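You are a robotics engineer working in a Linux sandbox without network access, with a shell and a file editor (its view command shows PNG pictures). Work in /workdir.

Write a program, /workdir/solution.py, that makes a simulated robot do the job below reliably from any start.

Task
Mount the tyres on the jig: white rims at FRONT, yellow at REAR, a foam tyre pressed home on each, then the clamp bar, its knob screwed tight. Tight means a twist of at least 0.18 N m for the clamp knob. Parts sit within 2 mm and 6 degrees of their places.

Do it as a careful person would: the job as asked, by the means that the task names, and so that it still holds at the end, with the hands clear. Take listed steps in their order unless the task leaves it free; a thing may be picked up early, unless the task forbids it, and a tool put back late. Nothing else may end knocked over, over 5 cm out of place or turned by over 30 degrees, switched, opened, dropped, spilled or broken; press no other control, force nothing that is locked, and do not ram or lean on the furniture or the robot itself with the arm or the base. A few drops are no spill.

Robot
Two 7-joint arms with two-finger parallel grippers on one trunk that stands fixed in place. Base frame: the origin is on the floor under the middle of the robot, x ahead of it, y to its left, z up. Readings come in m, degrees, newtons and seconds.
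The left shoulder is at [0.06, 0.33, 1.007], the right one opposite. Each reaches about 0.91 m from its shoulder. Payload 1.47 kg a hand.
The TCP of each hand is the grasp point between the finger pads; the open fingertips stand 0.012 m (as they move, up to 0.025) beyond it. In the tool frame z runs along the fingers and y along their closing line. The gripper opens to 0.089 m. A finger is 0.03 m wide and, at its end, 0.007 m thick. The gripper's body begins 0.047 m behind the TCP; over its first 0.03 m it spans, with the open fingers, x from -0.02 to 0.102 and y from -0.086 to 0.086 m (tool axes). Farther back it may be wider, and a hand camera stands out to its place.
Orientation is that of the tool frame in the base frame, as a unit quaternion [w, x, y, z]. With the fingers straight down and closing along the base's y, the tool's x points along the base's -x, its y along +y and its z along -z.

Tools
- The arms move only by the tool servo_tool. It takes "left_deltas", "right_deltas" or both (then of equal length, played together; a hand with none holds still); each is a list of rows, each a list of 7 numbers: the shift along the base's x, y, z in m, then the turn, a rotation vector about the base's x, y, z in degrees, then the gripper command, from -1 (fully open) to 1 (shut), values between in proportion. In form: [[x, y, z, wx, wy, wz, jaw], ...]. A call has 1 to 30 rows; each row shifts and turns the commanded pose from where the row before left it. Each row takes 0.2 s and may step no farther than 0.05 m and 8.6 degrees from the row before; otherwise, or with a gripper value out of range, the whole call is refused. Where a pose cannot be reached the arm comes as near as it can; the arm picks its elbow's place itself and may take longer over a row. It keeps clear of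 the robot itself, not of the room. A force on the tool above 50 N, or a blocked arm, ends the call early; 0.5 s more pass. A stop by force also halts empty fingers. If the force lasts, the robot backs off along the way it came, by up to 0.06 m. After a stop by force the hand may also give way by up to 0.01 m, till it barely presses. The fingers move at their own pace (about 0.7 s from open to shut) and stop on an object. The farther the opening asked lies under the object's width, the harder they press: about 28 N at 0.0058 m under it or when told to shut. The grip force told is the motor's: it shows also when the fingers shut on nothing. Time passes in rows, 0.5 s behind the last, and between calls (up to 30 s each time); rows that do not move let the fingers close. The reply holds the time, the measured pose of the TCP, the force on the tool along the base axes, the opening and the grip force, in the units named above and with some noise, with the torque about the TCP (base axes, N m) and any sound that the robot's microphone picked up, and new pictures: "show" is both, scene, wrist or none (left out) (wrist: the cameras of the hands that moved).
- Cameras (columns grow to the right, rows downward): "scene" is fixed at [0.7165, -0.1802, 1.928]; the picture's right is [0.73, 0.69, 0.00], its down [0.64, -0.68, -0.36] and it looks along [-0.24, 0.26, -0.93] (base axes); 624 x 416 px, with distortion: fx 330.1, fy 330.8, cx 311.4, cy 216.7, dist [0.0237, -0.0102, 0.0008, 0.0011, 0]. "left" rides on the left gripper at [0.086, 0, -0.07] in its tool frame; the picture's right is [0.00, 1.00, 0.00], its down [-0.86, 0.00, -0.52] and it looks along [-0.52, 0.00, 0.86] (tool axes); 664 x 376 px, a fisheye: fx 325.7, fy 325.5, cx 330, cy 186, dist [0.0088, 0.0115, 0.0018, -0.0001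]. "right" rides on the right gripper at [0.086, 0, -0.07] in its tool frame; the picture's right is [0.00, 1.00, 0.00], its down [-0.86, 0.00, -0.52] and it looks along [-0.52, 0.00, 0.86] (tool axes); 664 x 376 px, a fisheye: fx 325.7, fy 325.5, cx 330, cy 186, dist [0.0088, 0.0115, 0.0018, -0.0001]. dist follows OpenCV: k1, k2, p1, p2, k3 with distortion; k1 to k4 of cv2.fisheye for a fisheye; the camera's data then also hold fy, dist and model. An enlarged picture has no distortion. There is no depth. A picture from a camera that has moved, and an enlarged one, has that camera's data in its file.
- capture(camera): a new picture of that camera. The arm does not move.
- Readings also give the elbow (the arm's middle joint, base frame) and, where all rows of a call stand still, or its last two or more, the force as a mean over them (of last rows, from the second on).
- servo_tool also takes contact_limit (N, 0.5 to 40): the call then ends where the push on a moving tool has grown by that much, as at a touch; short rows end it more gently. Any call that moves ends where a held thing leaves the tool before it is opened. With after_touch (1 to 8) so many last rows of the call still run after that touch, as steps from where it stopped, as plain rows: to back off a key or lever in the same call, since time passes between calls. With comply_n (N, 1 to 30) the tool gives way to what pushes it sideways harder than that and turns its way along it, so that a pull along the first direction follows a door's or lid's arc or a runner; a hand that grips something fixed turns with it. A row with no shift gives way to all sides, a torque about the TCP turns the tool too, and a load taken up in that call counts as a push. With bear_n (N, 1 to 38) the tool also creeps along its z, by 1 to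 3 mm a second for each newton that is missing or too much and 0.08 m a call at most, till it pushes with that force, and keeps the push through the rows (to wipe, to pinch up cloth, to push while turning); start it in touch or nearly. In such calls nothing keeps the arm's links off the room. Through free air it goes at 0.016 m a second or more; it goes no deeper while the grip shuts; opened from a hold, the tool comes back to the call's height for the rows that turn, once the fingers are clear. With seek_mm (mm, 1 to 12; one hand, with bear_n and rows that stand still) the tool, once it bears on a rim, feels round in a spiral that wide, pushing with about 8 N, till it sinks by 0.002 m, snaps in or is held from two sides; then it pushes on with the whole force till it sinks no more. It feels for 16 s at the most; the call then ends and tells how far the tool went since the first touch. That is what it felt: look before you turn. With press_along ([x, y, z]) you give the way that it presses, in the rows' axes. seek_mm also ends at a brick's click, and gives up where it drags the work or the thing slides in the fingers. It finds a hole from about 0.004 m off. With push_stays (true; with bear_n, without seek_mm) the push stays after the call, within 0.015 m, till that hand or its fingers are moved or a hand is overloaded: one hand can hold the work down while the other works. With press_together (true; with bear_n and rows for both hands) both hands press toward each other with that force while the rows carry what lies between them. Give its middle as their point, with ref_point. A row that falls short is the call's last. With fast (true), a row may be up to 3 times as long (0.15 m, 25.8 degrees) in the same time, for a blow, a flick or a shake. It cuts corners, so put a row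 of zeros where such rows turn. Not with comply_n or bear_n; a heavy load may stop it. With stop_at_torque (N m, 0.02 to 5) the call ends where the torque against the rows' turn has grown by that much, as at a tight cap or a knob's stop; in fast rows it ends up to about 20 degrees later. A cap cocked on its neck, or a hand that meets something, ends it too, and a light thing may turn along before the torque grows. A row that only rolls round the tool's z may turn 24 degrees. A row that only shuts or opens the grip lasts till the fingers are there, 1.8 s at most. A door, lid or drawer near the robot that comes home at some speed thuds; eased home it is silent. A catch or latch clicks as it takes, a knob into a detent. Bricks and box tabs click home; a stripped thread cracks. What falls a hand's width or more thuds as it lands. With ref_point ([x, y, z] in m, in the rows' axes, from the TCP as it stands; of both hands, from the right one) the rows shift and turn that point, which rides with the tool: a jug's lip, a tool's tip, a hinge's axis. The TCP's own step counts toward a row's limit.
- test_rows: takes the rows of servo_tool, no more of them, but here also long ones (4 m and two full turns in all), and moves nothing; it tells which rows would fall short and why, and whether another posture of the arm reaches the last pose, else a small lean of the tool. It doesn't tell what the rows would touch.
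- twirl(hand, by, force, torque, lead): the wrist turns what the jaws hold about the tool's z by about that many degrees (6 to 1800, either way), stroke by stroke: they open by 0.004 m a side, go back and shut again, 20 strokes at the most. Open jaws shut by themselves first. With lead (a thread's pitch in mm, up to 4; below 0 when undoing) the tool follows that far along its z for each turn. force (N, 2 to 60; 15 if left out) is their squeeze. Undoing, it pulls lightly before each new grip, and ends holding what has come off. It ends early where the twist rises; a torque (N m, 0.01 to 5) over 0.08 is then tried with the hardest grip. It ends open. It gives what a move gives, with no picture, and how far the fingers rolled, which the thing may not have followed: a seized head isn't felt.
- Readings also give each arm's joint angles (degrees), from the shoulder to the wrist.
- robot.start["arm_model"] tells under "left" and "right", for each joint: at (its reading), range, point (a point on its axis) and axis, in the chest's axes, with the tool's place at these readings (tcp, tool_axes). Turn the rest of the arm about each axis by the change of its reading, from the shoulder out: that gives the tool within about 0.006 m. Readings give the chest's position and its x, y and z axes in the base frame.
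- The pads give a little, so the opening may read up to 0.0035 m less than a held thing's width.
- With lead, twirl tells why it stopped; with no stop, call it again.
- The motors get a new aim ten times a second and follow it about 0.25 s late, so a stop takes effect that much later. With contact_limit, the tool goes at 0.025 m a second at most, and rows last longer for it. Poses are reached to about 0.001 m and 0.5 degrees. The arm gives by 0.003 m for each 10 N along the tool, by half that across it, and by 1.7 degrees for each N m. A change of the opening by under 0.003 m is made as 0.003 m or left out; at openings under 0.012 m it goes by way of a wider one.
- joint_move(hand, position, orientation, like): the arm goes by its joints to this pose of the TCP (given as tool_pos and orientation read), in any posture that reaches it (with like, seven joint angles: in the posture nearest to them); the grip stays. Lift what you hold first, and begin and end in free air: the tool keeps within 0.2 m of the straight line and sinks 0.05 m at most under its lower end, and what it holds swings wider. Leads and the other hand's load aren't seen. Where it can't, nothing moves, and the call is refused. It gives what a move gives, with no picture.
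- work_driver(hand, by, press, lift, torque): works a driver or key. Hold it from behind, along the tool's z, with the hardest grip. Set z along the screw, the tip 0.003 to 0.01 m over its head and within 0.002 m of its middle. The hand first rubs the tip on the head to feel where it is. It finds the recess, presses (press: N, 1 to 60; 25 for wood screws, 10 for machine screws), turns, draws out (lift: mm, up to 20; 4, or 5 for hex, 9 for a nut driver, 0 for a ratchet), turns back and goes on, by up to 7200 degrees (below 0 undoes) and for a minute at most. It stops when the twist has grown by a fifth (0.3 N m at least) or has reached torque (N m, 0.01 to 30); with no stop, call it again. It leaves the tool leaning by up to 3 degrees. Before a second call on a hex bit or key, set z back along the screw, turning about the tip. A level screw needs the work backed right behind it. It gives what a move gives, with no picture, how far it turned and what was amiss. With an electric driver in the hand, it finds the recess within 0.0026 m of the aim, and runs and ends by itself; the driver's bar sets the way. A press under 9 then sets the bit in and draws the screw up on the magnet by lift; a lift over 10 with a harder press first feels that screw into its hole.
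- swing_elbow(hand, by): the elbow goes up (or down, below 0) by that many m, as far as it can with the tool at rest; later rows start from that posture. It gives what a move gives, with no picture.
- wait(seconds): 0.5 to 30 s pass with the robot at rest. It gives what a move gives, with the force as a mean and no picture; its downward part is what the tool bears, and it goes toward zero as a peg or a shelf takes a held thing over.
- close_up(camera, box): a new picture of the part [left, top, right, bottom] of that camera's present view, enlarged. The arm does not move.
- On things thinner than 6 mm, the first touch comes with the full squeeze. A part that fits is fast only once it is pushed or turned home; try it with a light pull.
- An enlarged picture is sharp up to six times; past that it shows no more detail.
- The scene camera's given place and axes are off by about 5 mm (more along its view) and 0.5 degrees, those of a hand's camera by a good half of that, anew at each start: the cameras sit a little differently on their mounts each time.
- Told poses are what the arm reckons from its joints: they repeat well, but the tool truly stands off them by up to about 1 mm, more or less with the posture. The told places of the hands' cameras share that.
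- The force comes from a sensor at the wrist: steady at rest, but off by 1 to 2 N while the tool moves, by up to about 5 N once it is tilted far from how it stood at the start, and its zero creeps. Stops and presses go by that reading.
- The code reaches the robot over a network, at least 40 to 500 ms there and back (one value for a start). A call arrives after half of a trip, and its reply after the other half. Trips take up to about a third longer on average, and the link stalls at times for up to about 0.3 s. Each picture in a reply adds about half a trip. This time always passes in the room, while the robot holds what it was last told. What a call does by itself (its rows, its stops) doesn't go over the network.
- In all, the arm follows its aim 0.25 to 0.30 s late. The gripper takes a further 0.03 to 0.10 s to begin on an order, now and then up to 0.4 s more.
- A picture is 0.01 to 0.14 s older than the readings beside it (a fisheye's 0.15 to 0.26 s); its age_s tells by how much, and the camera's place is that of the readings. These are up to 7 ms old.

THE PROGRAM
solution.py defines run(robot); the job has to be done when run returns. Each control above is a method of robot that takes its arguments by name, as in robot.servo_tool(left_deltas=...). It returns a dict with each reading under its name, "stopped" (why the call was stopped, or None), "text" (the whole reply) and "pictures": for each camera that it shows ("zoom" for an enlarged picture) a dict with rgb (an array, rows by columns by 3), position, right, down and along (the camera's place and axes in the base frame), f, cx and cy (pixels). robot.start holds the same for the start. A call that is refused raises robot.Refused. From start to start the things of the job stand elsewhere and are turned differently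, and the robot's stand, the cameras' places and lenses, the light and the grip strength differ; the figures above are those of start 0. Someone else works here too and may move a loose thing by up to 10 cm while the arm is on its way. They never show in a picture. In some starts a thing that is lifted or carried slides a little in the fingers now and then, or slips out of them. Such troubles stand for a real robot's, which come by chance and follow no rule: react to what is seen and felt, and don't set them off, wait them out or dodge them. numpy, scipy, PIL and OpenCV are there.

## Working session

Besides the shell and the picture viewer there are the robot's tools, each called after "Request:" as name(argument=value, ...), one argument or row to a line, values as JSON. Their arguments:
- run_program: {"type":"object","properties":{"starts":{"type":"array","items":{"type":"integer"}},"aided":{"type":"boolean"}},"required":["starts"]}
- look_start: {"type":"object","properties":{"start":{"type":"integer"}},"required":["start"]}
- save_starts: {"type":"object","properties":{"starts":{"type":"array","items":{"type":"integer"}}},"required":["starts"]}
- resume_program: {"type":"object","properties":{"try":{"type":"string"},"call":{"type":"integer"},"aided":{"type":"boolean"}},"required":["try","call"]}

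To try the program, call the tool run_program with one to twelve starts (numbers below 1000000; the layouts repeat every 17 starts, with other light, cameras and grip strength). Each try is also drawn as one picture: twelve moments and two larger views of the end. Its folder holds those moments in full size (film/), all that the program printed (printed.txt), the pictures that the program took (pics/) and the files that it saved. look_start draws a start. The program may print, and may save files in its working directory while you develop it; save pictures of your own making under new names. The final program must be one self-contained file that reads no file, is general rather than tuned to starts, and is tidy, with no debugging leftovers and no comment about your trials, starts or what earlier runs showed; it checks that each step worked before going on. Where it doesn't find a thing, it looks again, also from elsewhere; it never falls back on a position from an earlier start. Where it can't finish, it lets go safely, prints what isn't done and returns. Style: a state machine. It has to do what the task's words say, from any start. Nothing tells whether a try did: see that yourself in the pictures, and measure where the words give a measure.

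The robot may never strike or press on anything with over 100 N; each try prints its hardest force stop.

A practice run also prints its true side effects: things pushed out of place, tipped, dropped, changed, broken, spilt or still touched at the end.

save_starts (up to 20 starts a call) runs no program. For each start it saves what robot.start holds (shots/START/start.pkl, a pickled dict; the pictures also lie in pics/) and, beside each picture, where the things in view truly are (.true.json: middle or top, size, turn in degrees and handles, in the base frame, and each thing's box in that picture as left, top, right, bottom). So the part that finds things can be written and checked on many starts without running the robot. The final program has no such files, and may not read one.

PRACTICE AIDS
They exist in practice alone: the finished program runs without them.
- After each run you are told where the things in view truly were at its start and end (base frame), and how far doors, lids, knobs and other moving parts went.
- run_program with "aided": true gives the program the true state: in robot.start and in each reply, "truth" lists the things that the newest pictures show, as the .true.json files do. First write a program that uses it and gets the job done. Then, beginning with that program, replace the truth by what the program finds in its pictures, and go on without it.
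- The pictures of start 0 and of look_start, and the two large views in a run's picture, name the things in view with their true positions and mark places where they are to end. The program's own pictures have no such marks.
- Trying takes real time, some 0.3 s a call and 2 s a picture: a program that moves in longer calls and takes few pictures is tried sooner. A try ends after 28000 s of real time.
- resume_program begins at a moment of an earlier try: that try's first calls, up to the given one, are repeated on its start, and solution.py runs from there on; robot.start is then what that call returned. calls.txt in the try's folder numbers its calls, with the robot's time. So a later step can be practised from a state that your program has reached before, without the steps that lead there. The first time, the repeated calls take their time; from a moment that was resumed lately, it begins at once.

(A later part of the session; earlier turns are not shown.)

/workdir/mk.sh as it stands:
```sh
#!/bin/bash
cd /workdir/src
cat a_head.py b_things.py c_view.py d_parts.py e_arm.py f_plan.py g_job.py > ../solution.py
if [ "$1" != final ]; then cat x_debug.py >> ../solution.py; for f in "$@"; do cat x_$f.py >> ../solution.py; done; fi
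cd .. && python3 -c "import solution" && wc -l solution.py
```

View /workdir/v/end030.png

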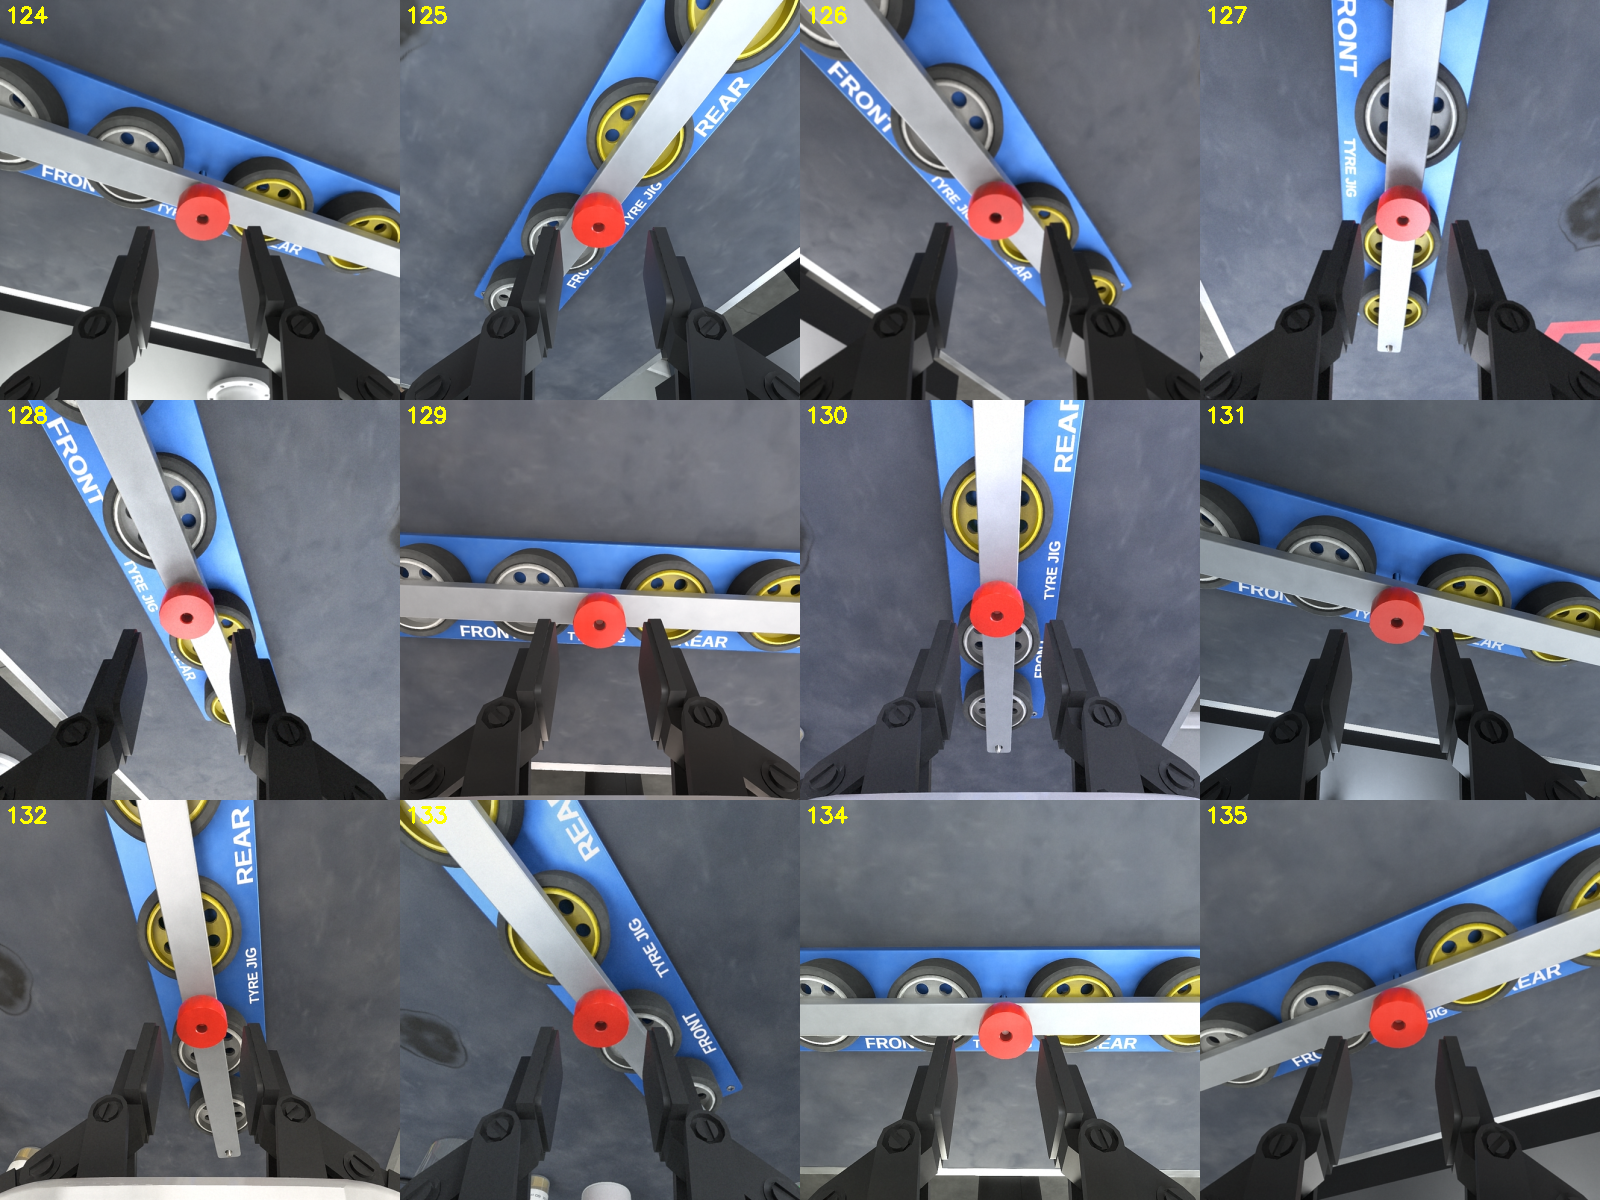

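```bash
cd /workdir && for f in runs/020_start19 runs/020_start24 runs/020_start31 runs/021_start34 runs/021_start40; do echo "== $f"; grep -i "thud\|left the tool\|leaves the tool\|slip" $f/log.txt | cut -c1-260 | head -4; tail -3 $f/printed.txt | cut -c1-200; done; echo; grep -c "x_drop\|DROP" runs/020_start19/solution.py runs/021_start34/solution.py; cat src/x_drop.py; cat src/x_wild.py; cat h1.py
```

```text
== runs/020_start19
     343.2 l [633.5  79.9 922.3] h-90.2 l0.2 F[ 0.2  0.  -0.2] Tz0.01 op9.6 g0.0 stopped in row 8 (left hand): the held thing left the tool; the commanded pose is now the measured one 
CARRY: the left arm was stopped in row 8 (left hand): the held thing left the tool; the commanded pose is now the measured one
132 GRASP: the yellow rim is not between the fingers
343 CARRY: the left arm was stopped in row 8 (left hand): the held thing left the tool; the commanded pose is now the measured one
600 All parts are mounted.
== runs/020_start24
     382.8 l [583.1 -18.8 921.9] h-90.2 l0.2 F[ 0.2 -0.1 -0.3] Tz-0.01 op9.3 g0.0 stopped in row 1 (left hand): the held thing left the tool; the commanded pose is now the measured one 
SEAT: the left arm was stopped in row 1 (left hand): the held thing left the tool; the commanded pose is now the measured one
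383 SEAT: the left arm was stopped in row 1 (left hand): the held thing left the tool; the commanded pose is now the measured one
461 no loose clamp bar is to be found
469 Not done: clamp bar on the wheels; clamp knob on the stud
== runs/020_start31
     305.1 r [ 634.1 -137.3  916.8] h89.8 l0.2 F[ 0.4 -0.1  0.1] Tz0.01 op49.9 g0.0 stopped in row 5 (right hand): the held thing left the tool; the commanded pose is now the measured one 
CARRY: the right arm was stopped in row 5 (right hand): the held thing left the tool; the commanded pose is now the measured one
305 CARRY: the right arm was stopped in row 5 (right hand): the held thing left the tool; the commanded pose is now the measured one
670 All parts are mounted.
== runs/021_start34
     154.7 l [601.8 262.  887.4] h45.4 l9.8 F[ 0.3 -0.4 -0.4] Tz0.01 op38.1 g0.2 stopped in row 10 (left hand): the held thing left the tool; the commanded pose is now the measured one 
CARRY: the left arm was stopped in row 10 (left hand): the held thing left the tool; the commanded pose is now the measured one
436 SEAT: the left arm was let go on purpose
446 SKIP clamp bar
484 Not done: clamp knob on the stud
== runs/021_start40
     483.4 r [ 604.1 -229.1  896.9] h90.6 l0.5 F[ 0.1  1.  -0.6] Tz0.00 op50.0 g0.1 stopped in row 6 (right hand): the held thing left the tool; the commanded pose is now the measured one 
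CARRY: the right arm was stopped in row 6 (right hand): the held thing left the tool; the commanded pose is now the measured one
568 SKIP clamp bar
657 no loose clamp knob is to be found
665 Not done: clamp knob on the stud

runs/020_start19/solution.py:0
runs/021_start34/solution.py:3


# ======== development: let parts go on purpose ========
import random as _r
_rng = _r.Random(); _drop = dict(at=None, job=None, tried=set(), n=0, where=None); _D = []
DROP_P, DROP_SPAN = 0.4, (2.0, 10.0)
def _arm_drop(j):
    _drop['job'] = j
    if _drop['n'] == 0 and not _drop['tried']: _rng.seed(int(j.robot.start['pictures']['scene']['rgb'].sum()))
    key = len(j.to_do)
    _drop['at'] = _T[0] + _rng.uniform(*DROP_SPAN) if key not in _drop['tried'] and _rng.random() < DROP_P else None
    _drop['tried'].add(key)
_wrap(Job, 'carry', before=_arm_drop)
_send = Arm.send
def _dsend(a, steps, settle=1, **limits):
    j = _drop['job']
    if _drop['at'] is None or not j.carrying: return _send(a, steps, settle, **limits)
    k = max(0, int((_drop['at'] - _T[0]) / 0.2))
    steps = [*steps, *np.zeros((settle, 6))]
    if k >= len(steps) + 2 or k > 26: return _send(a, steps, 0, **limits)
    _drop['at'] = None; _drop['n'] += 1
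    jaw = lambda w: float(np.clip(1 - 2 * w / FULL_OPENING, -1, 1))
    steps = (steps + [np.zeros(6)] * 6)[:k + 3]
    if 'contact_limit' in limits or k == 0: steps = [np.zeros(6)] * 3; k = 0
    rows = [[*map(float, s), jaw(a.asked if i < k else j.plan.part.shape.width + 0.016)] for i, s in enumerate(steps)]
    a.note(a.robot.servo_tool(**{a.name + '_deltas': rows}))
    a.stopped = 'let go on purpose'
    print(f'DROP {j.plan.part.name} at {(a.tool[:3,3]-a.jig[:3,3])*1e3}')
    return False
Arm.send = _dsend


# ======== development: tumble parts on purpose ========
import random as _r
_rng = _r.Random(); _wild = dict(seeded=False, tried=set())
WILD_P = {'white rim': 0.15, 'yellow rim': 0.15, 'foam tyre': 0.15, 'clamp bar': 1.0, 'clamp knob': 0.5}
_seat = Job.seat
def _wseat(j):
    if not _wild['seeded']: _rng.seed(int(j.robot.start['pictures']['scene']['rgb'].sum())); _wild['seeded'] = True
    key = len(j.to_do); a = j.plan.arm; p = j.plan.part
    if key in _wild['tried'] or _rng.random() > WILD_P[p.name]:
        _wild['tried'].add(key); return _seat(j)
    _wild['tried'].add(key)
    u = _rng.uniform
    if p.shape is BAR:
        t = pose([u(-0.016, 0.016), u(-0.01, 0.01), 0.004], np.eye(3)) @ a.tool
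        t = turned_about(t, [0, u(-12, 12), u(-6, 6)], t[:3, 3])
    else:
        t = pose([u(-0.08, 0.01), u(-0.02, 0.02), 0.02]) @ a.tool @ pose([0, 0, 0], turn([0, u(0, 50), 0]))
    a.go(a.within_reach(t), within=0.02)
    a.grip(p.shape.width + 0.016)
    print(f'DROP {p.name} at {(a.tool[:3,3]-a.jig[:3,3])*1e3}')
    raise Trouble('let go on purpose')
Job.seat = _wseat
import re,sys,glob,numpy as np
np.set_printoptions(precision=1,suppress=True,linewidth=200)
for f in sorted(sum([glob.glob(p+'*/log.txt') for p in sys.argv[1:]],[])):
    out=[];last=None;tool=None;grasp=None
    for l in open(f):
        m=re.match(r' +([\d.]+) ([lr]) (\[.*?\]) h(\S+) l(\S+)',l)
        if m: tool=m
        if '## CARRY' in l: grasp=tool; last=None
        m=re.match(r'  HELD (\w+) (.*?) \[(.*?)\] \[(.*?)\]',l)
        if m:
            v=np.array((m[3]+' '+m[4]).split(),float)
            if m[2]=='clamp bar' and last is None:
                z=float(grasp[3][1:-1].split()[2]); le=np.radians(float(grasp[5])); out.append(f'bar tip{z-25*np.cos(le)-15*np.sin(le)-820:.1f} l{grasp[5]} {v}')
            elif (last is None and (np.abs(v[:3]).max()>4 or np.abs(v[3:5]).max()>4)) or (last is not None and np.abs(v-last)[:5].max()>1.8): out.append(f'{"*" if last is not None else ""}{m[2][:8]} {v-(last if last is not None else 0)}')
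            last=v
        if 'left the tool' in l and tool and l.startswith(' '):
            z=float(grasp[3][1:-1].split()[2]); le=np.radians(float(grasp[5])); out.append(f'SLIP tip{z-25*np.cos(le)-15*np.sin(le)-820:.1f} l{grasp[5]} op{l.split("op")[1][:4]}')
    print(f[5:-8],' | '.join(out))
```

```bash
cd /workdir && for f in runs/015_start3 runs/023_start61 runs/023_start66 runs/026_start64 runs/027_start67 runs/027_start79; do echo "== $f"; grep -i -B1 -A1 "thud\|left the tool\|slip" $f/printed.txt | cut -c1-170 | head -7; tail -1 $f/printed.txt | cut -c1-200; done; python3 h1.py runs/020 runs/021 runs/028 runs/029 | cut -c1-230
```

```text
== runs/015_start3
3724 ## RECOVER clamp knob on the stud
     3725.9 l [582.2  78.5 924.6] h-117.5 l2.1 F[-1.7  0.5 -1.8] Tz0.01 op17.7 g0.1 stopped in row 2 (left hand): the held thing left the tool; the commanded pose is now 
RECOVER: the left arm was stopped: stopped in row 2 (left hand): the held thing left the tool; the commanded pose is now the measured one
3726 ## RECOVER clamp knob on the stud
Not done: clamp knob on the stud
== runs/023_start61
839 STRAY clamp bar [800.9  65.6 824.6] t11 [0.96, 0.97, 0.82] [799.  67. 825.] t0
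862 CARRY: the left arm was stopped in row 6 (left hand): the held thing left the tool; the commanded pose is now the measured one
876 STRAY clamp bar [760.4  73.7 858. ] t11 [0.94, 0.92, 0.87] [760.  76. 858.] t11
1202 Not done: clamp knob on the stud
== runs/023_start66
337 STRAY yellow rim [583.4  31.2 835.5] t1 [0.92, 0.96, 0.95] [585.  31. 833.] t0
613 CARRY: the left arm was stopped in row 6 (left hand): the held thing left the tool; the commanded pose is now the measured one
626 STRAY clamp bar [563.5   9.4 824.9] t3 [0.96, 0.98, 0.93] [565.   9. 825.] t0
648 CARRY: the right arm was stopped in row 7 (right hand): the held thing left the tool; the commanded pose is now the measured one
668 STRAY clamp bar [563.3   9.3 825.8] t7 [0.97, 0.9, 0.98] [565.   9. 825.] t0
1818 Not done: clamp knob on the stud
== runs/026_start64
644 STRAY clamp bar [695.5  22.9 828.2] t3 [0.86, 0.91, 0.67] [694.  24. 825.] t0
667 CARRY: the left arm was stopped in row 5 (left hand): the held thing left the tool; the commanded pose is now the measured one
682 STRAY clamp bar [654.7  35.9 861.1] t13 [0.95, 0.95, 0.87] [654.  37. 860.] t12
935 All parts are mounted.
== runs/027_start67
176 CARRY: the left arm was stopped in row 6 (left hand): the held thing left the tool; the commanded pose is now the measured one
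188 STRAY yellow rim [595.4 294.6 834.8] t1 [0.8, 0.96, 0.95] [594. 297. 833.] t0
761 All parts are mounted.
== runs/027_start79
242 STRAY foam tyre [695.1 236.5 860.2] t38 [0.73, 0.72, 0.79] [694. 237. 860.] t38
348 CARRY: the right arm was stopped in row 10 (right hand): the held thing left the tool; the commanded pose is now the measured one
364 STRAY foam tyre [ 601.1 -112.8  830.5] t0 [0.87, 0.88, 0.87] [ 601. -114.  832.] t0
1064 All parts are mounted.
020_start17 bar tip4.8 l0.5 [-0.3 -1.1  1.3 -0.4 -0.8  0.2]
020_start19 SLIP tip4.9 l0.4 op9.6  | bar tip6.4 l0.4 [ 0.6  0.9  1.8 -0.4 -0.1 -0.1]
020_start21 bar tip3.7 l0.7 [ 0.2 -1.6 -0.6  0.1 -0.6  0.2]
020_start22 *foam tyr [ 0.5 -0.2  5.7 -0.1  1.5 -0.1] | bar tip4.0 l0.5 [ 0.5  1.3  0.3 -0.5 -0.4 -0.1]
020_start23 bar tip4.5 l0.5 [-1.4 -0.5  0.6 -0.3 -0.9 -0.1]
020_start24 bar tip5.4 l0.3 [ 0.9  1.8  3.4 -0.3 -0.4  0. ] | SLIP tip5.4 l0.3 op9.3 
020_start25 bar tip5.0 l0.3 [-3.  -1.4  4.2  0.2 -2.5  0. ] | *clamp ba [ 1.8  0.3 -2.  -2.   1.1  0. ]
020_start26 bar tip5.4 l0.6 [-1.6  0.9  1.8 -0.3 -0.9 -0.1]
020_start28 bar tip5.0 l1.0 [-0.8  0.3  1.1  0.3 -0.7  0.1]
020_start29 bar tip3.8 l0.5 [-0.8  0.1  0.4 -0.7 -1.   0.2]
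020_start31 SLIP tip-1.2 l0.5 op49.9 | bar tip3.6 l0.2 [-0.3  2.   3.1 -1.7 -0.6 -0.1]
020_start32 bar tip4.6 l0.5 [ 0.3  0.9  0.9 -0.1 -0.3 -0.2]
021_start34 SLIP tip5.0 l9.9 op38.1 | bar tip3.6 l0.4 [ 0.8 -1.6 -1.6  0.5 -0.1 -0.1]
021_start35 bar tip5.2 l0.3 [ 0.4  1.1  0.9 -0.3 -0.1  0.2]
021_start37 *white ri [-0.1 -0.1 -3.8  0.2  0.8 -0.3] | *white ri [ 0.9 -0.3 -4.7  0.   0.2 -0.2] | *white ri [-0.6  0.2 -3.8 -0.1  0.3 -0.3] | *white ri [-0.9  0.2 -3.9  0.1  0.3 -0.1] | *white ri [-0.2  0.5 -5.3 -0.2  0.3 -0.3] 
021_start39 
021_start40 SLIP tip-2.0 l0.7 op50.0
021_start44 yellow r [ 4.4  2.9 -2.6 -3.1  6.9 -0.6] | yellow r [ 0.   1.1 -1.8 -0.2  6.5  5.5] | yellow r [ 4.4  1.9 -1.1 -0.8  7.1 -0.4] | yellow r [ 1.7  1.6 -2.8  1.   4.3  1.4]
028_start100 bar tip0.2 l10.3 [-2.1  1.  -4.4 -0.5 -1.5  0. ]
028_start101 bar tip0.5 l0.9 [-0.7  0.3  0.6  0.8 -0.8 -0.1]
028_start102 bar tip0.7 l0.8 [-1.7  1.2 -1.  -1.  -1.  -0.1]
028_start103 bar tip1.2 l0.5 [-1.9 -0.1 -2.2 -0.8 -0.9 -0. ]
028_start104 bar tip0.6 l1.0 [-1.1  0.2 -1.9 -0.6 -1.3 -0.2]
028_start105 bar tip0.2 l0.7 [-0.1 -1.8 -3.6 -0.  -0.6 -0.2]
028_start106 bar tip-0.2 l0.6 [ 0.5  0.7 -3.5  0.3 -0.3 -0.1]
028_start107 bar tip1.2 l0.1 [-1.1 -1.1  0.8  0.6 -0.4 -0. ]
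028_start108 bar tip0.6 l0.7 [-0.8 -2.   0.6  0.4 -0.2  0.1]
028_start109 bar tip1.4 l0.9 [-2.1  0.5  2.8  0.3 -0.8  0.1]
028_start110 bar tip0.3 l0.8 [ 0.1  0.7 -4.1  0.2 -0.4  0.1]
028_start111 bar tip0.2 l0.8 [-2.1 -1.2  2.4  0.4 -0.2 -0.1]
029_start112 bar tip1.8 l29.4 [-1.1 -1.4 -3.7 -0.5 -0.2 -0.4]
029_start113 bar tip-0.1 l0.3 [-0.5  0.8 -2.9 -1.2 -0.9  0. ] | clamp kn [-0.5  0.2  4.3  0.3  0.6  0.3]
029_start114 bar tip1.2 l1.1 [ 0.7  1.  -3.   1.4 -0.4 -0. ]
029_start115 bar tip0.6 l9.9 [-2.8  1.1  1.2  0.6 -0.2  0.2]
029_start116 bar tip0.2 l10.6 [-3.4 -0.2 -2.2  0.8 -1.3 -0. ]
029_start117 bar tip0.7 l10.5 [-1.9  0.8 -3.7  0.4 -1.1 -0.8]
029_start118 bar tip0.5 l1.2 [-3.5  0.6  2.2 -0.1 -1.6  0.3]
029_start119 bar tip0.4 l0.7 [-1.3 -1.1 -2.5  0.3 -0.6 -0. ]
029_start120 bar tip0.5 l0.4 [ 0.1 -0.3 -2.9  0.4 -0.3  0.2]
029_start121 bar tip0.5 l10.5 [-3.7 -1.   3.7 -0.7 -1.  -0.1]
029_start122 bar tip0.5 l0.8 [-0.2  1.1 -0.9  0.2 -0.5 -0.3]
029_start123 bar tip0.4 l0.7 [-0.8 -1.3 -2.6  0.3 -0.9  0. ]
```

```bash
cd /workdir && ./mk.sh
```

```text
1550 solution.py
```

Request:
run_program(
  starts=[19,24,31,34,40,67,79,22],
)

```text
start 19: the program ran to its end; ended at 550 s after 283 calls; force stops 0; side effects: none; picture: runs/031_start19/film.png
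truly, at the start (base frame, m): white rim middle [0.655, 0.282, 0.833], turned -73.0 degrees; white rim middle [0.532, 0.388, 0.833], turned -54.0 degrees; yellow rim middle [0.645, 0.368, 0.833], turned -77.0 degrees; yellow rim middle [0.561, 0.276, 0.833], turned -34.0 degrees; clamp bar middle [0.475, 0.083, 0.825], turned -91.0 degrees; foam tyre middle [0.525, -0.15, 0.832], turned 176.0 degrees; foam tyre middle [0.539, -0.241, 0.832], turned -97.0 degrees; foam tyre middle [0.627, -0.136, 0.832], turned -77.0 degrees; foam tyre middle [0.664, -0.277, 0.832], turned 157.0 degrees; clamp knob middle [0.557, 0.148, 0.83], turned -109.0 degrees; receiver cover middle [0.505, 0.673, 0.752], turned -85.0 degrees
truly, at the end (base frame, m): white rim middle [0.635, 0.126, 0.845], turned -90.0 degrees; white rim middle [0.635, 0.204, 0.845], turned -30.0 degrees; yellow rim middle [0.635, -0.044, 0.845], turned -90.0 degrees; yellow rim middle [0.635, 0.034, 0.845], turned -30.0 degrees; clamp bar middle [0.635, 0.081, 0.863], turned -90.0 degrees; foam tyre middle [0.635, 0.204, 0.846], turned 177.0 degrees; foam tyre middle [0.635, 0.034, 0.846], turned -97.0 degrees; foam tyre middle [0.635, 0.126, 0.846], turned -92.0 degrees; foam tyre middle [0.635, -0.044, 0.846], turned 152.0 degrees; clamp knob middle [0.635, 0.08, 0.878], turned 148.0 degrees; receiver cover middle [0.505, 0.673, 0.752], turned -85.0 degrees
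truly, parts that move: charger start key slides from 0 (shut) to 2 (open) mm: -0 at the start, -0 to -0 on the way, -0 at the end; charger current dial turns from 0 (shut) to 90 (open) degrees: 0 at the start, 0 to 0 on the way, 0 at the end; front left steering knuckle turns from -18 (shut) to 18 (open) degrees: -0 at the start, -0 to -0 on the way, -0 at the end; front left suspension arm turns from 0 (shut) to 4 (open) degrees: -0 at the start, -0 to -0 on the way, -0 at the end; front right suspension arm turns from 0 (shut) to 4 (open) degrees: -0 at the start, -0 to -0 on the way, -0 at the end; front right steering knuckle turns from -18 (shut) to 18 (open) degrees: -0 at the start, -0 to -0 on the way, -0 at the end
550 All parts are mounted.

start 24: the program ran to its end; ended at 651 s after 304 calls; force stops 0; side effects: none; picture: runs/031_start24/film.png
truly, at the start (base frame, m): white rim middle [0.633, 0.178, 0.833], turned -106.0 degrees; white rim middle [0.441, 0.297, 0.833], turned -60.0 degrees; yellow rim middle [0.614, 0.289, 0.833], turned -70.0 degrees; yellow rim middle [0.54, 0.201, 0.833], turned -23.0 degrees; clamp bar middle [0.427, 0.02, 0.825], turned -89.0 degrees; foam tyre middle [0.465, -0.258, 0.832], turned -90.0 degrees; foam tyre middle [0.493, -0.389, 0.832], turned -87.0 degrees; foam tyre middle [0.552, -0.238, 0.832], turned 104.0 degrees; foam tyre middle [0.575, -0.359, 0.832], turned -95.0 degrees; clamp knob middle [0.489, 0.073, 0.83], turned -116.0 degrees
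truly, at the end (base frame, m): white rim middle [0.585, 0.026, 0.845], turned -90.0 degrees; white rim middle [0.585, 0.104, 0.845], turned -30.0 degrees; yellow rim middle [0.585, -0.144, 0.845], turned -90.0 degrees; yellow rim middle [0.585, -0.066, 0.845], turned -30.0 degrees; clamp bar middle [0.585, -0.02, 0.863], turned -90.0 degrees; foam tyre middle [0.585, 0.104, 0.846], turned -90.0 degrees; foam tyre middle [0.585, 0.026, 0.846], turned -87.0 degrees; foam tyre middle [0.585, -0.066, 0.846], turned 104.0 degrees; foam tyre middle [0.585, -0.144, 0.846], turned -97.0 degrees; clamp knob middle [0.585, -0.02, 0.878], turned -150.0 degrees; receiver cover middle [0.455, 0.573, 0.752], turned -85.0 degrees; hump battery middle [0.53, 0.573, 0.749], turned -84.0 degrees; radio receiver middle [0.465, 0.673, 0.748], turned -98.0 degrees
truly, parts that move: charger current dial turns from 0 (shut) to 90 (open) degrees: 0 at the start, 0 to 0 on the way, 0 at the end; front left steering knuckle turns from -18 (shut) to 18 (open) degrees: -0 at the start, -0 to -0 on the way, -0 at the end; front left suspension arm turns from 0 (shut) to 4 (open) degrees: -0 at the start, -0 to -0 on the way, -0 at the end; front right suspension arm turns from 0 (shut) to 4 (open) degrees: -0 at the start, -0 to -0 on the way, -0 at the end; front right steering knuckle turns from -18 (shut) to 18 (open) degrees: -0 at the start, -0 to -0 on the way, -0 at the end
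89 GRASP: the white rim is not between the fingers
651 All parts are mounted.

start 31: the program ran to its end; ended at 695 s after 310 calls; force stops 0; side effects: none; picture: runs/031_start31/film.png
truly, at the start (base frame, m): white rim middle [0.645, 0.297, 0.833], turned -82.0 degrees; white rim middle [0.497, 0.404, 0.833], turned -43.0 degrees; yellow rim middle [0.588, 0.385, 0.833], turned -82.0 degrees; yellow rim middle [0.542, 0.298, 0.833], turned -73.0 degrees; clamp bar middle [0.468, 0.107, 0.825], turned -93.0 degrees; foam tyre middle [0.501, -0.148, 0.832], turned -86.0 degrees; foam tyre middle [0.512, -0.261, 0.832], turned -63.0 degrees; foam tyre middle [0.639, -0.144, 0.832], turned -62.0 degrees; foam tyre middle [0.641, -0.272, 0.832], turned -57.0 degrees; clamp knob middle [0.559, -0.006, 0.83], turned -142.0 degrees
truly, at the end (base frame, m): white rim middle [0.635, 0.204, 0.845], turned -90.0 degrees; white rim middle [0.635, 0.126, 0.845], turned -30.0 degrees; yellow rim middle [0.635, -0.044, 0.845], turned -89.0 degrees; yellow rim middle [0.635, 0.034, 0.845], turned -90.0 degrees; clamp bar middle [0.635, 0.08, 0.863], turned -90.0 degrees; foam tyre middle [0.635, 0.204, 0.846], turned -82.0 degrees; foam tyre middle [0.635, 0.126, 0.846], turned -74.0 degrees; foam tyre middle [0.635, -0.044, 0.846], turned -62.0 degrees; foam tyre middle [0.635, 0.034, 0.846], turned -57.0 degrees; clamp knob middle [0.635, 0.08, 0.878], turned 85.0 degrees; receiver cover middle [0.505, 0.673, 0.752], turned -85.0 degrees
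truly, parts that move: charger start key slides from 0 (shut) to 2 (open) mm: -0 at the start, -0 to -0 on the way, -0 at the end; charger current dial turns from 0 (shut) to 90 (open) degrees: 0 at the start, 0 to 0 on the way, 0 at the end; front left steering knuckle turns from -18 (shut) to 18 (open) degrees: -0 at the start, -0 to -0 on the way, -0 at the end; front left suspension arm turns from 0 (shut) to 4 (open) degrees: -0 at the start, -0 to -0 on the way, -0 at the end; front right suspension arm turns from 0 (shut) to 4 (open) degrees: -0 at the start, -0 to -0 on the way, -0 at the end; front right steering knuckle turns from -18 (shut) to 18 (open) degrees: -0 at the start, -0 to -0 on the way, -0 at the end
278 CARRY: the left arm was stopped in row 9 (left hand): the held thing left the tool; the commanded pose is now the measured one
299 STRAY foam tyre [ 508.8 -261.2  831.1] t0 [0.65, 0.84, 0.6]
695 All parts are mounted.

start 34: the program ran to its end; ended at 660 s after 304 calls; force stops 0; side effects: none; picture: runs/031_start34/film.png
truly, at the start (base frame, m): white rim middle [0.728, 0.291, 0.833], turned -61.0 degrees; white rim middle [0.549, 0.392, 0.833], turned -36.0 degrees; yellow rim middle [0.699, 0.4, 0.833], turned -54.0 degrees; yellow rim middle [0.601, 0.232, 0.833], turned -20.0 degrees; clamp bar middle [0.53, 0.062, 0.825], turned -92.0 degrees; foam tyre middle [0.6, -0.137, 0.832], turned -97.0 degrees; foam tyre middle [0.545, -0.243, 0.832], turned -89.0 degrees; foam tyre middle [0.688, -0.162, 0.832], turned -82.0 degrees; foam tyre middle [0.683, -0.3, 0.832], turned -84.0 degrees; clamp knob middle [0.593, 0.076, 0.83], turned 35.0 degrees; red plug middle [0.615, -0.743, 0.826], turned -90.0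 degrees; receiver cover middle [0.555, 0.673, 0.752], turned -85.0 degrees
truly, at the end (base frame, m): white rim middle [0.685, 0.126, 0.845], turned -30.0 degrees; white rim middle [0.685, 0.204, 0.845], turned -30.0 degrees; yellow rim middle [0.685, 0.034, 0.845], turned -90.0 degrees; yellow rim middle [0.685, -0.044, 0.845], turned 30.0 degrees; clamp bar middle [0.684, 0.08, 0.863], turned -90.0 degrees; foam tyre middle [0.685, 0.204, 0.846], turned -97.0 degrees; foam tyre middle [0.685, 0.126, 0.846], turned -89.0 degrees; foam tyre middle [0.685, -0.044, 0.846], turned -79.0 degrees; foam tyre middle [0.685, 0.034, 0.846], turned -85.0 degrees; clamp knob middle [0.685, 0.08, 0.878], turned 1.0 degrees
truly, parts that move: charger current dial turns from 0 (shut) to 90 (open) degrees: 0 at the start, 0 to 0 on the way, 0 at the end; front left steering knuckle turns from -18 (shut) to 18 (open) degrees: -0 at the start, -0 to -0 on the way, -0 at the end; front left suspension arm turns from 0 (shut) to 4 (open) degrees: -0 at the start, -0 to -0 on the way, -0 at the end; front right suspension arm turns from 0 (shut) to 4 (open) degrees: -0 at the start, -0 to -0 on the way, -0 at the end; front belt pulley turns from 0 (shut) to 360 (open) degrees: 1.4 at the start, 1.4 to 1.4 on the way, 1.4 at the end
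660 All parts are mounted.

start 40: the program ran to its end; ended at 727 s after 303 calls; force stops 0; side effects: none; picture: runs/031_start40/film.png
truly, at the start (base frame, m): white rim middle [0.63, 0.196, 0.833], turned -84.0 degrees; white rim middle [0.507, 0.297, 0.833], turned -79.0 degrees; yellow rim middle [0.634, 0.33, 0.833], turned -40.0 degrees; yellow rim middle [0.545, 0.101, 0.833], turned -26.0 degrees; clamp bar middle [0.478, -0.025, 0.825], turned -88.0 degrees; foam tyre middle [0.517, -0.261, 0.832], turned -92.0 degrees; foam tyre middle [0.537, -0.361, 0.832], turned -72.0 degrees; foam tyre middle [0.68, -0.23, 0.832], turned -77.0 degrees; foam tyre middle [0.685, -0.351, 0.832], turned -91.0 degrees; clamp knob middle [0.554, -0.018, 0.83], turned -93.0 degrees
truly, at the end (base frame, m): white rim middle [0.635, 0.026, 0.845], turned -90.0 degrees; white rim middle [0.635, 0.104, 0.845], turned -90.0 degrees; yellow rim middle [0.635, -0.144, 0.845], turned -30.0 degrees; yellow rim middle [0.635, -0.066, 0.845], turned -30.0 degrees; clamp bar middle [0.635, -0.021, 0.863], turned -90.0 degrees; foam tyre middle [0.635, 0.104, 0.846], turned -92.0 degrees; foam tyre middle [0.635, 0.026, 0.846], turned -71.0 degrees; foam tyre middle [0.635, -0.066, 0.846], turned -77.0 degrees; foam tyre middle [0.635, -0.144, 0.846], turned -91.0 degrees; clamp knob middle [0.635, -0.02, 0.878], turned -136.0 degrees; receiver cover middle [0.505, 0.573, 0.752], turned -85.0 degrees; hump battery middle [0.58, 0.573, 0.749], turned -84.0 degrees; radio receiver middle [0.515, 0.673, 0.748], turned -98.0 degrees
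truly, parts that move: charger current dial turns from 0 (shut) to 90 (open) degrees: 0 at the start, 0 to 0 on the way, 0 at the end; front left suspension arm turns from 0 (shut) to 4 (open) degrees: -0 at the start, -0 to -0 on the way, -0 at the end; front right suspension arm turns from 0 (shut) to 4 (open) degrees: -0 at the start, -0 to -0 on the way, -0 at the end; front right steering knuckle turns from -18 (shut) to 18 (open) degrees: -0 at the start, -0 to -0 on the way, -0 at the end; front left steering knuckle turns from -18 (shut) to 18 (open) degrees: -0 at the start, -0 to -0 on the way, -0 at the end
726 All parts are mounted.

start 67: the program ran to its end; ended at 567 s after 286 calls; force stops 0; side effects: none; picture: runs/031_start67/film.png
truly, at the start (base frame, m): white rim middle [0.6, 0.195, 0.833], turned -67.0 degrees; white rim middle [0.452, 0.299, 0.833], turned -29.0 degrees; yellow rim middle [0.639, 0.299, 0.833], turned -38.0 degrees; yellow rim middle [0.492, 0.14, 0.833], turned -13.0 degrees; clamp bar middle [0.42, 0.05, 0.825], turned -91.0 degrees; foam tyre middle [0.499, -0.157, 0.832], turned -106.0 degrees; foam tyre middle [0.482, -0.375, 0.832], turned -91.0 degrees; foam tyre middle [0.545, -0.266, 0.832], turned -58.0 degrees; foam tyre middle [0.609, -0.399, 0.832], turned 20.0 degrees; clamp knob middle [0.468, 0.029, 0.83], turned -93.0 degrees
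truly, at the end (base frame, m): white rim middle [0.585, 0.026, 0.845], turned -90.0 degrees; white rim middle [0.585, 0.104, 0.845], turned -30.0 degrees; yellow rim middle [0.585, -0.144, 0.845], turned -30.0 degrees; yellow rim middle [0.585, -0.066, 0.845], turned 30.0 degrees; clamp bar middle [0.585, -0.02, 0.863], turned -90.0 degrees; foam tyre middle [0.585, -0.144, 0.846], turned -60.0 degrees; foam tyre middle [0.585, 0.104, 0.846], turned -90.0 degrees; foam tyre middle [0.585, -0.066, 0.846], turned -59.0 degrees; foam tyre middle [0.585, 0.026, 0.846], turned 21.0 degrees; clamp knob middle [0.585, -0.02, 0.878], turned -135.0 degrees; receiver cover middle [0.455, 0.573, 0.752], turned -85.0 degrees; hump battery middle [0.53, 0.573, 0.749], turned -84.0 degrees; radio receiver middle [0.465, 0.673, 0.748], turned -98.0 degrees
truly, parts that move: charger start key slides from 0 (shut) to 2 (open) mm: -0 at the start, -0 to -0 on the way, -0 at the end; charger current dial turns from 0 (shut) to 90 (open) degrees: 0 at the start, 0 to 0 on the way, 0 at the end; front left steering knuckle turns from -18 (shut) to 18 (open) degrees: -0 at the start, -0 to -0 on the way, -0 at the end; front left suspension arm turns from 0 (shut) to 4 (open) degrees: -0 at the start, -0 to -0 on the way, -0 at the end; front right suspension arm turns from 0 (shut) to 4 (open) degrees: -0 at the start, -0 to -0 on the way, -0 at the end; front right steering knuckle turns from -18 (shut) to 18 (open) degrees: -0 at the start, -0 to -0 on the way, -0 at the end
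567 All parts are mounted.

start 79: the program ran to its end; ended at 652 s after 318 calls; force stops 0; side effects: none; picture: runs/031_start79/film.png
truly, at the start (base frame, m): white rim middle [0.69, 0.355, 0.833], turned -86.0 degrees; white rim middle [0.59, 0.433, 0.833], turned -57.0 degrees; yellow rim middle [0.689, 0.449, 0.833], turned -52.0 degrees; yellow rim middle [0.595, 0.338, 0.833], turned -45.0 degrees; clamp bar middle [0.524, 0.192, 0.825], turned -89.0 degrees; foam tyre middle [0.538, -0.111, 0.832], turned -77.0 degrees; foam tyre middle [0.581, -0.229, 0.832], turned -106.0 degrees; foam tyre middle [0.706, -0.075, 0.832], turned -59.0 degrees; foam tyre middle [0.685, -0.188, 0.832], turned -82.0 degrees; clamp knob middle [0.608, 0.105, 0.83], turned -81.0 degrees; red plug middle [0.615, -0.693, 0.826], turned -90.0 degrees
truly, at the end (base frame, m): white rim middle [0.685, 0.176, 0.845], turned -90.0 degrees; white rim middle [0.685, 0.254, 0.845], turned -30.0 degrees; yellow rim middle [0.685, 0.006, 0.845], turned -29.0 degrees; yellow rim middle [0.685, 0.084, 0.845], turned -30.0 degrees; clamp bar middle [0.685, 0.131, 0.863], turned -90.0 degrees; foam tyre middle [0.685, 0.254, 0.846], turned -79.0 degrees; foam tyre middle [0.685, 0.176, 0.846], turned -106.0 degrees; foam tyre middle [0.685, 0.006, 0.846], turned -59.0 degrees; foam tyre middle [0.685, 0.084, 0.846], turned -82.0 degrees; clamp knob middle [0.685, 0.13, 0.878], turned 168.0 degrees
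truly, parts that move: charger start key slides from 0 (shut) to 2 (open) mm: -0 at the start, -0 to -0 on the way, -0 at the end; charger current dial turns from 0 (shut) to 90 (open) degrees: 0 at the start, 0 to 0 on the way, 0 at the end; front left suspension arm turns from 0 (shut) to 4 (open) degrees: -0 at the start, -0 to -0 on the way, -0 at the end; front left tie rod turns from -20 (shut) to 20 (open) degrees: 0 at the start, 0 to 0 on the way, 0 at the end; front right suspension arm turns from 0 (shut) to 4 (open) degrees: -0 at the start, -0 to -0 on the way, -0 at the end; front belt pulley turns from 0 (shut) to 360 (open) degrees: 1.4 at the start, 1.4 to 1.4 on the way, 1.4 at the end; front right steering knuckle turns from -18 (shut) to 18 (open) degrees: -0 at the start, -0 to -0 on the way, -0 at the end
652 All parts are mounted.

start 22: the program ran to its end; ended at 717 s after 312 calls; force stops 0; side effects: none; picture: runs/031_start22/film.png
truly, at the start (base frame, m): white rim middle [0.457, 0.034, 0.833], turned -102.0 degrees; white rim middle [0.411, 0.24, 0.833], turned -60.0 degrees; yellow rim middle [0.571, 0.237, 0.833], turned -97.0 degrees; yellow rim middle [0.415, 0.147, 0.833], turned -55.0 degrees; clamp bar middle [0.373, -0.078, 0.825], turned -90.0 degrees; foam tyre middle [0.413, -0.311, 0.832], turned -83.0 degrees; foam tyre middle [0.447, -0.441, 0.832], turned -89.0 degrees; foam tyre middle [0.498, -0.274, 0.832], turned -179.0 degrees; foam tyre middle [0.547, -0.439, 0.832], turned 156.0 degrees; clamp knob middle [0.446, -0.075, 0.83], turned -97.0 degrees; lid middle [0.72, 0.22, 0.983], turned -90.0 degrees
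truly, at the end (base frame, m): white rim middle [0.535, -0.024, 0.845], turned -150.0 degrees; white rim middle [0.535, 0.054, 0.845], turned -90.0 degrees; yellow rim middle [0.535, -0.194, 0.845], turned -90.0 degrees; yellow rim middle [0.535, -0.116, 0.845], turned -30.0 degrees; clamp bar middle [0.535, -0.069, 0.863], turned -90.0 degrees; foam tyre middle [0.535, 0.054, 0.846], turned -88.0 degrees; foam tyre middle [0.535, -0.116, 0.846], turned -90.0 degrees; foam tyre middle [0.535, -0.194, 0.846], turned -179.0 degrees; foam tyre middle [0.535, -0.024, 0.846], turned 157.0 degrees; clamp knob middle [0.535, -0.07, 0.878], turned -138.0 degrees; receiver cover middle [0.405, 0.523, 0.752], turned -85.0 degrees; hump battery middle [0.48, 0.523, 0.749], turned -84.0 degrees; radio receiver middle [0.415, 0.623, 0.748], turned -98.0 degrees; servo middle [0.565, 0.494, 0.762], turned -102.0 degrees; servo middle [0.565, 0.566, 0.762], turned -82.0 degrees
truly, parts that move: front left steering knuckle turns from -18 (shut) to 18 (open) degrees: -0 at the start, -0 to -0 on the way, -0 at the end; front left suspension arm turns from 0 (shut) to 4 (open) degrees: -0 at the start, -0 to -0 on the way, -0 at the end; front left tie rod turns from -20 (shut) to 20 (open) degrees: 0 at the start, 0 to 0 on the way, 0 at the end; front right suspension arm turns from 0 (shut) to 4 (open) degrees: -0 at the start, -0 to -0 on the way, -0 at the end; front right steering knuckle turns from -18 (shut) to 18 (open) degrees: -0 at the start, -0 to -0 on the way, -0 at the end; front belt pulley turns from 0 (shut) to 360 (open) degrees: 1.4 at the start, 1.4 to 1.4 on the way, 1.4 at the end
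716 All parts are mounted.
```

```bash
cd /workdir && wc -l solution.py && ./mk.sh final && md5sum solution.py v/solution_run030.py runs/030_start124/solution.py && python3 h1.py runs/031 | cut -c1-200 && echo && grep -n -B9 -A3 "GRASP: the white" runs/031_start24/log.txt | cut -c1-190 && echo && grep -n -B5 -A2 "CARRY: the left" runs/031_start31/log.txt | cut -c1-190
```

```text
1550 solution.py
1482 solution.py
ad8c5023fa4238d67532d5d83556b9c7  solution.py
ad8c5023fa4238d67532d5d83556b9c7  v/solution_run030.py
ad8c5023fa4238d67532d5d83556b9c7  runs/030_start124/solution.py
031_start19 bar tip0.0 l0.6 [ 1.5  1.1 -3.  -0.1 -0.3 -0. ]
031_start22 yellow r [-1.3 -1.4  4.7 -0.1 -2.1  1.5] | yellow r [-5.1  0.4  3.5  0.4 -6.  -1.3] | bar tip0.4 l0.9 [-1.2 -0.4  0.6  0.2 -0.3 -0.2]
031_start24 bar tip1.1 l10.4 [-0.5  1.6  1.7  0.3 -1.6 -0. ]
031_start31 SLIP tip1.9 l19.8 op49.6 | bar tip0.5 l10.6 [-3.5 -0.7 -0.3  0.9 -0.6 -0.2]
031_start34 bar tip0.1 l0.4 [ 0.2 -0.9  1.2 -1.3 -0.9 -0.1]
031_start40 bar tip0.1 l1.1 [ 0.3 -0.4  0.  -0.5  0.1  0.3]
031_start67 bar tip0.1 l1.3 [-2.1  1.2  0.3  0.6 -0.8 -0.2]
031_start79 bar tip-0.2 l0.9 [-0.3 -1.9 -3.2  0.3 -0.3  0.1]

29-77 ## CHOOSE white rim on the FRONT outer peg
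30-  PLAN left cost 1.5 part [439.8 298.2 822.1] lean 0 h -53>-83
31-77 ## APPROACH white rim on the FRONT outer peg
32-     82.3 l [439.5 298.7 920.6] h-53.2 l1.1 F[ 0.  -0.2  0.1] Tz0.00 op58.0 g0.0 q[-19, -15, 23, 140, 8, 54, -56]  
33-  SIGHT white rim 0.94 at [439.6 297.5 822. ] ang [-0.2  0.2 -0.1] d [-0.3 -0.7 -0.1] [0.4 0.7 0.6]
34-82 ## GRASP white rim on the FRONT outer peg
35-     84.8 l [440.  297.6 920.7] h-52.6 l0.2 F[0.1 0.1 0. ] Tz0.01 op58.0 g0.0 q[-20, -15, 23, 139, 7, 55, -54]  
36-     88.8 l [439.9 297.7 849.8] h-52.6 l0.2 F[ 0.1  0.1 -0.2] Tz0.01 op58.0 g0.1 q[-20, -6, 24, 145, 4, 41, -51]  
37-  SIGHT white rim 0.09 at [438.  298.6 821.9] ang [-1.  -0.2  4.1] d [-1.5  1.1 -0. ] [-0.8 -0.4  4.3]
38:GRASP: the white rim is not between the fingers
39-89 ## RECOVER white rim on the FRONT outer peg
40-     90.9 l [440.  297.7 850. ] h-52.6 l0.2 F[ 0.1  0.2 -0.3] Tz0.00 op58.0 g0.0 q[-20, -6, 24, 145, 4, 41, -51]  
41-     92.2 l [440.2 297.8 921.2] h-52.6 l0.2 F[ 0.2 -0.1 -0.8] Tz0.01 op58.0 g0.1 q[-18, -15, 22, 139, 7, 55, -53]  

198-     273.1 l [ 510.6 -258.7  850.3] h-89.8 l19.8 F[-1.   0.1  0.8] Tz0.03 op70.4 g0.0 q[26, 60, 43, 64, -28, 52, -29]  
199-  SIGHT foam tyre 0.71 at [ 511.2 -262.5  821.9] ang [ 0.1  0.2 -0. ] d [0.2 0.1 0.1] [ 0.1 -0.1 -0. ]
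200-     275.3 l [ 510.6 -258.8  850.5] h-89.8 l19.8 F[-0.8  0.2  1.2] Tz0.03 op62.1 g27.9 q[26, 60, 43, 64, -29, 52, -29]  
201-275 ## CARRY foam tyre on the FRONT inner rim
202-     277.8 l [ 510.  -258.8  885.9] h-89.8 l20.0 F[-0.8  0.2  0.4] Tz0.02 op49.6 g0.0 q[26, 58, 44, 62, -27, 56, -29] stopped in row 9 (left hand): the held thing left the tool; the comm
203:CARRY: the left arm was stopped in row 9 (left hand): the held thing left the tool; the commanded pose is now the measured one
204-278 ## RECOVER foam tyre on the FRONT inner rim
205-     279.5 l [ 510.1 -258.9  886.1] h-89.9 l19.9 F[-1.   0.3  0.4] Tz0.03 op69.6 g0.2 q[26, 58, 44, 62, -27, 56, -29]  
```

```bash
cd /workdir && for d in runs/031_start*; do echo $d $(grep TWIST $d/log.txt | tail -6 | awk '{print $2}' | tr '\n' ' ') "| snaps:" $(grep -c -i "snap'" $d/log.txt) $(grep -o -i "heard:[^]]*" $d/log.txt | sort | uniq -c | tr '\n' ' ' | cut -c1-200); done
```

```text
runs/031_start19 0.001 -0.153 0.260 0.359 0.272 0.200 | snaps: 4 4 heard: snap'
runs/031_start22 0.011 0.186 0.370 0.199 0.206 0.455 | snaps: 4 4 heard: snap'
runs/031_start24 0.299 0.103 0.249 0.303 0.200 0.311 | snaps: 4 4 heard: snap'
runs/031_start31 -0.030 -0.151 0.185 0.318 0.308 0.229 | snaps: 4 4 heard: snap'
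runs/031_start34 0.000 -0.130 0.269 0.271 0.333 0.252 | snaps: 4 4 heard: snap'
runs/031_start40 0.026 0.009 -0.080 0.297 0.488 0.419 | snaps: 4 4 heard: snap'
runs/031_start67 -0.020 -0.200 0.219 0.358 0.288 0.270 | snaps: 4 4 heard: snap'
runs/031_start79 -0.010 -0.202 0.236 0.215 0.286 0.279 | snaps: 4 4 heard: snap'
```

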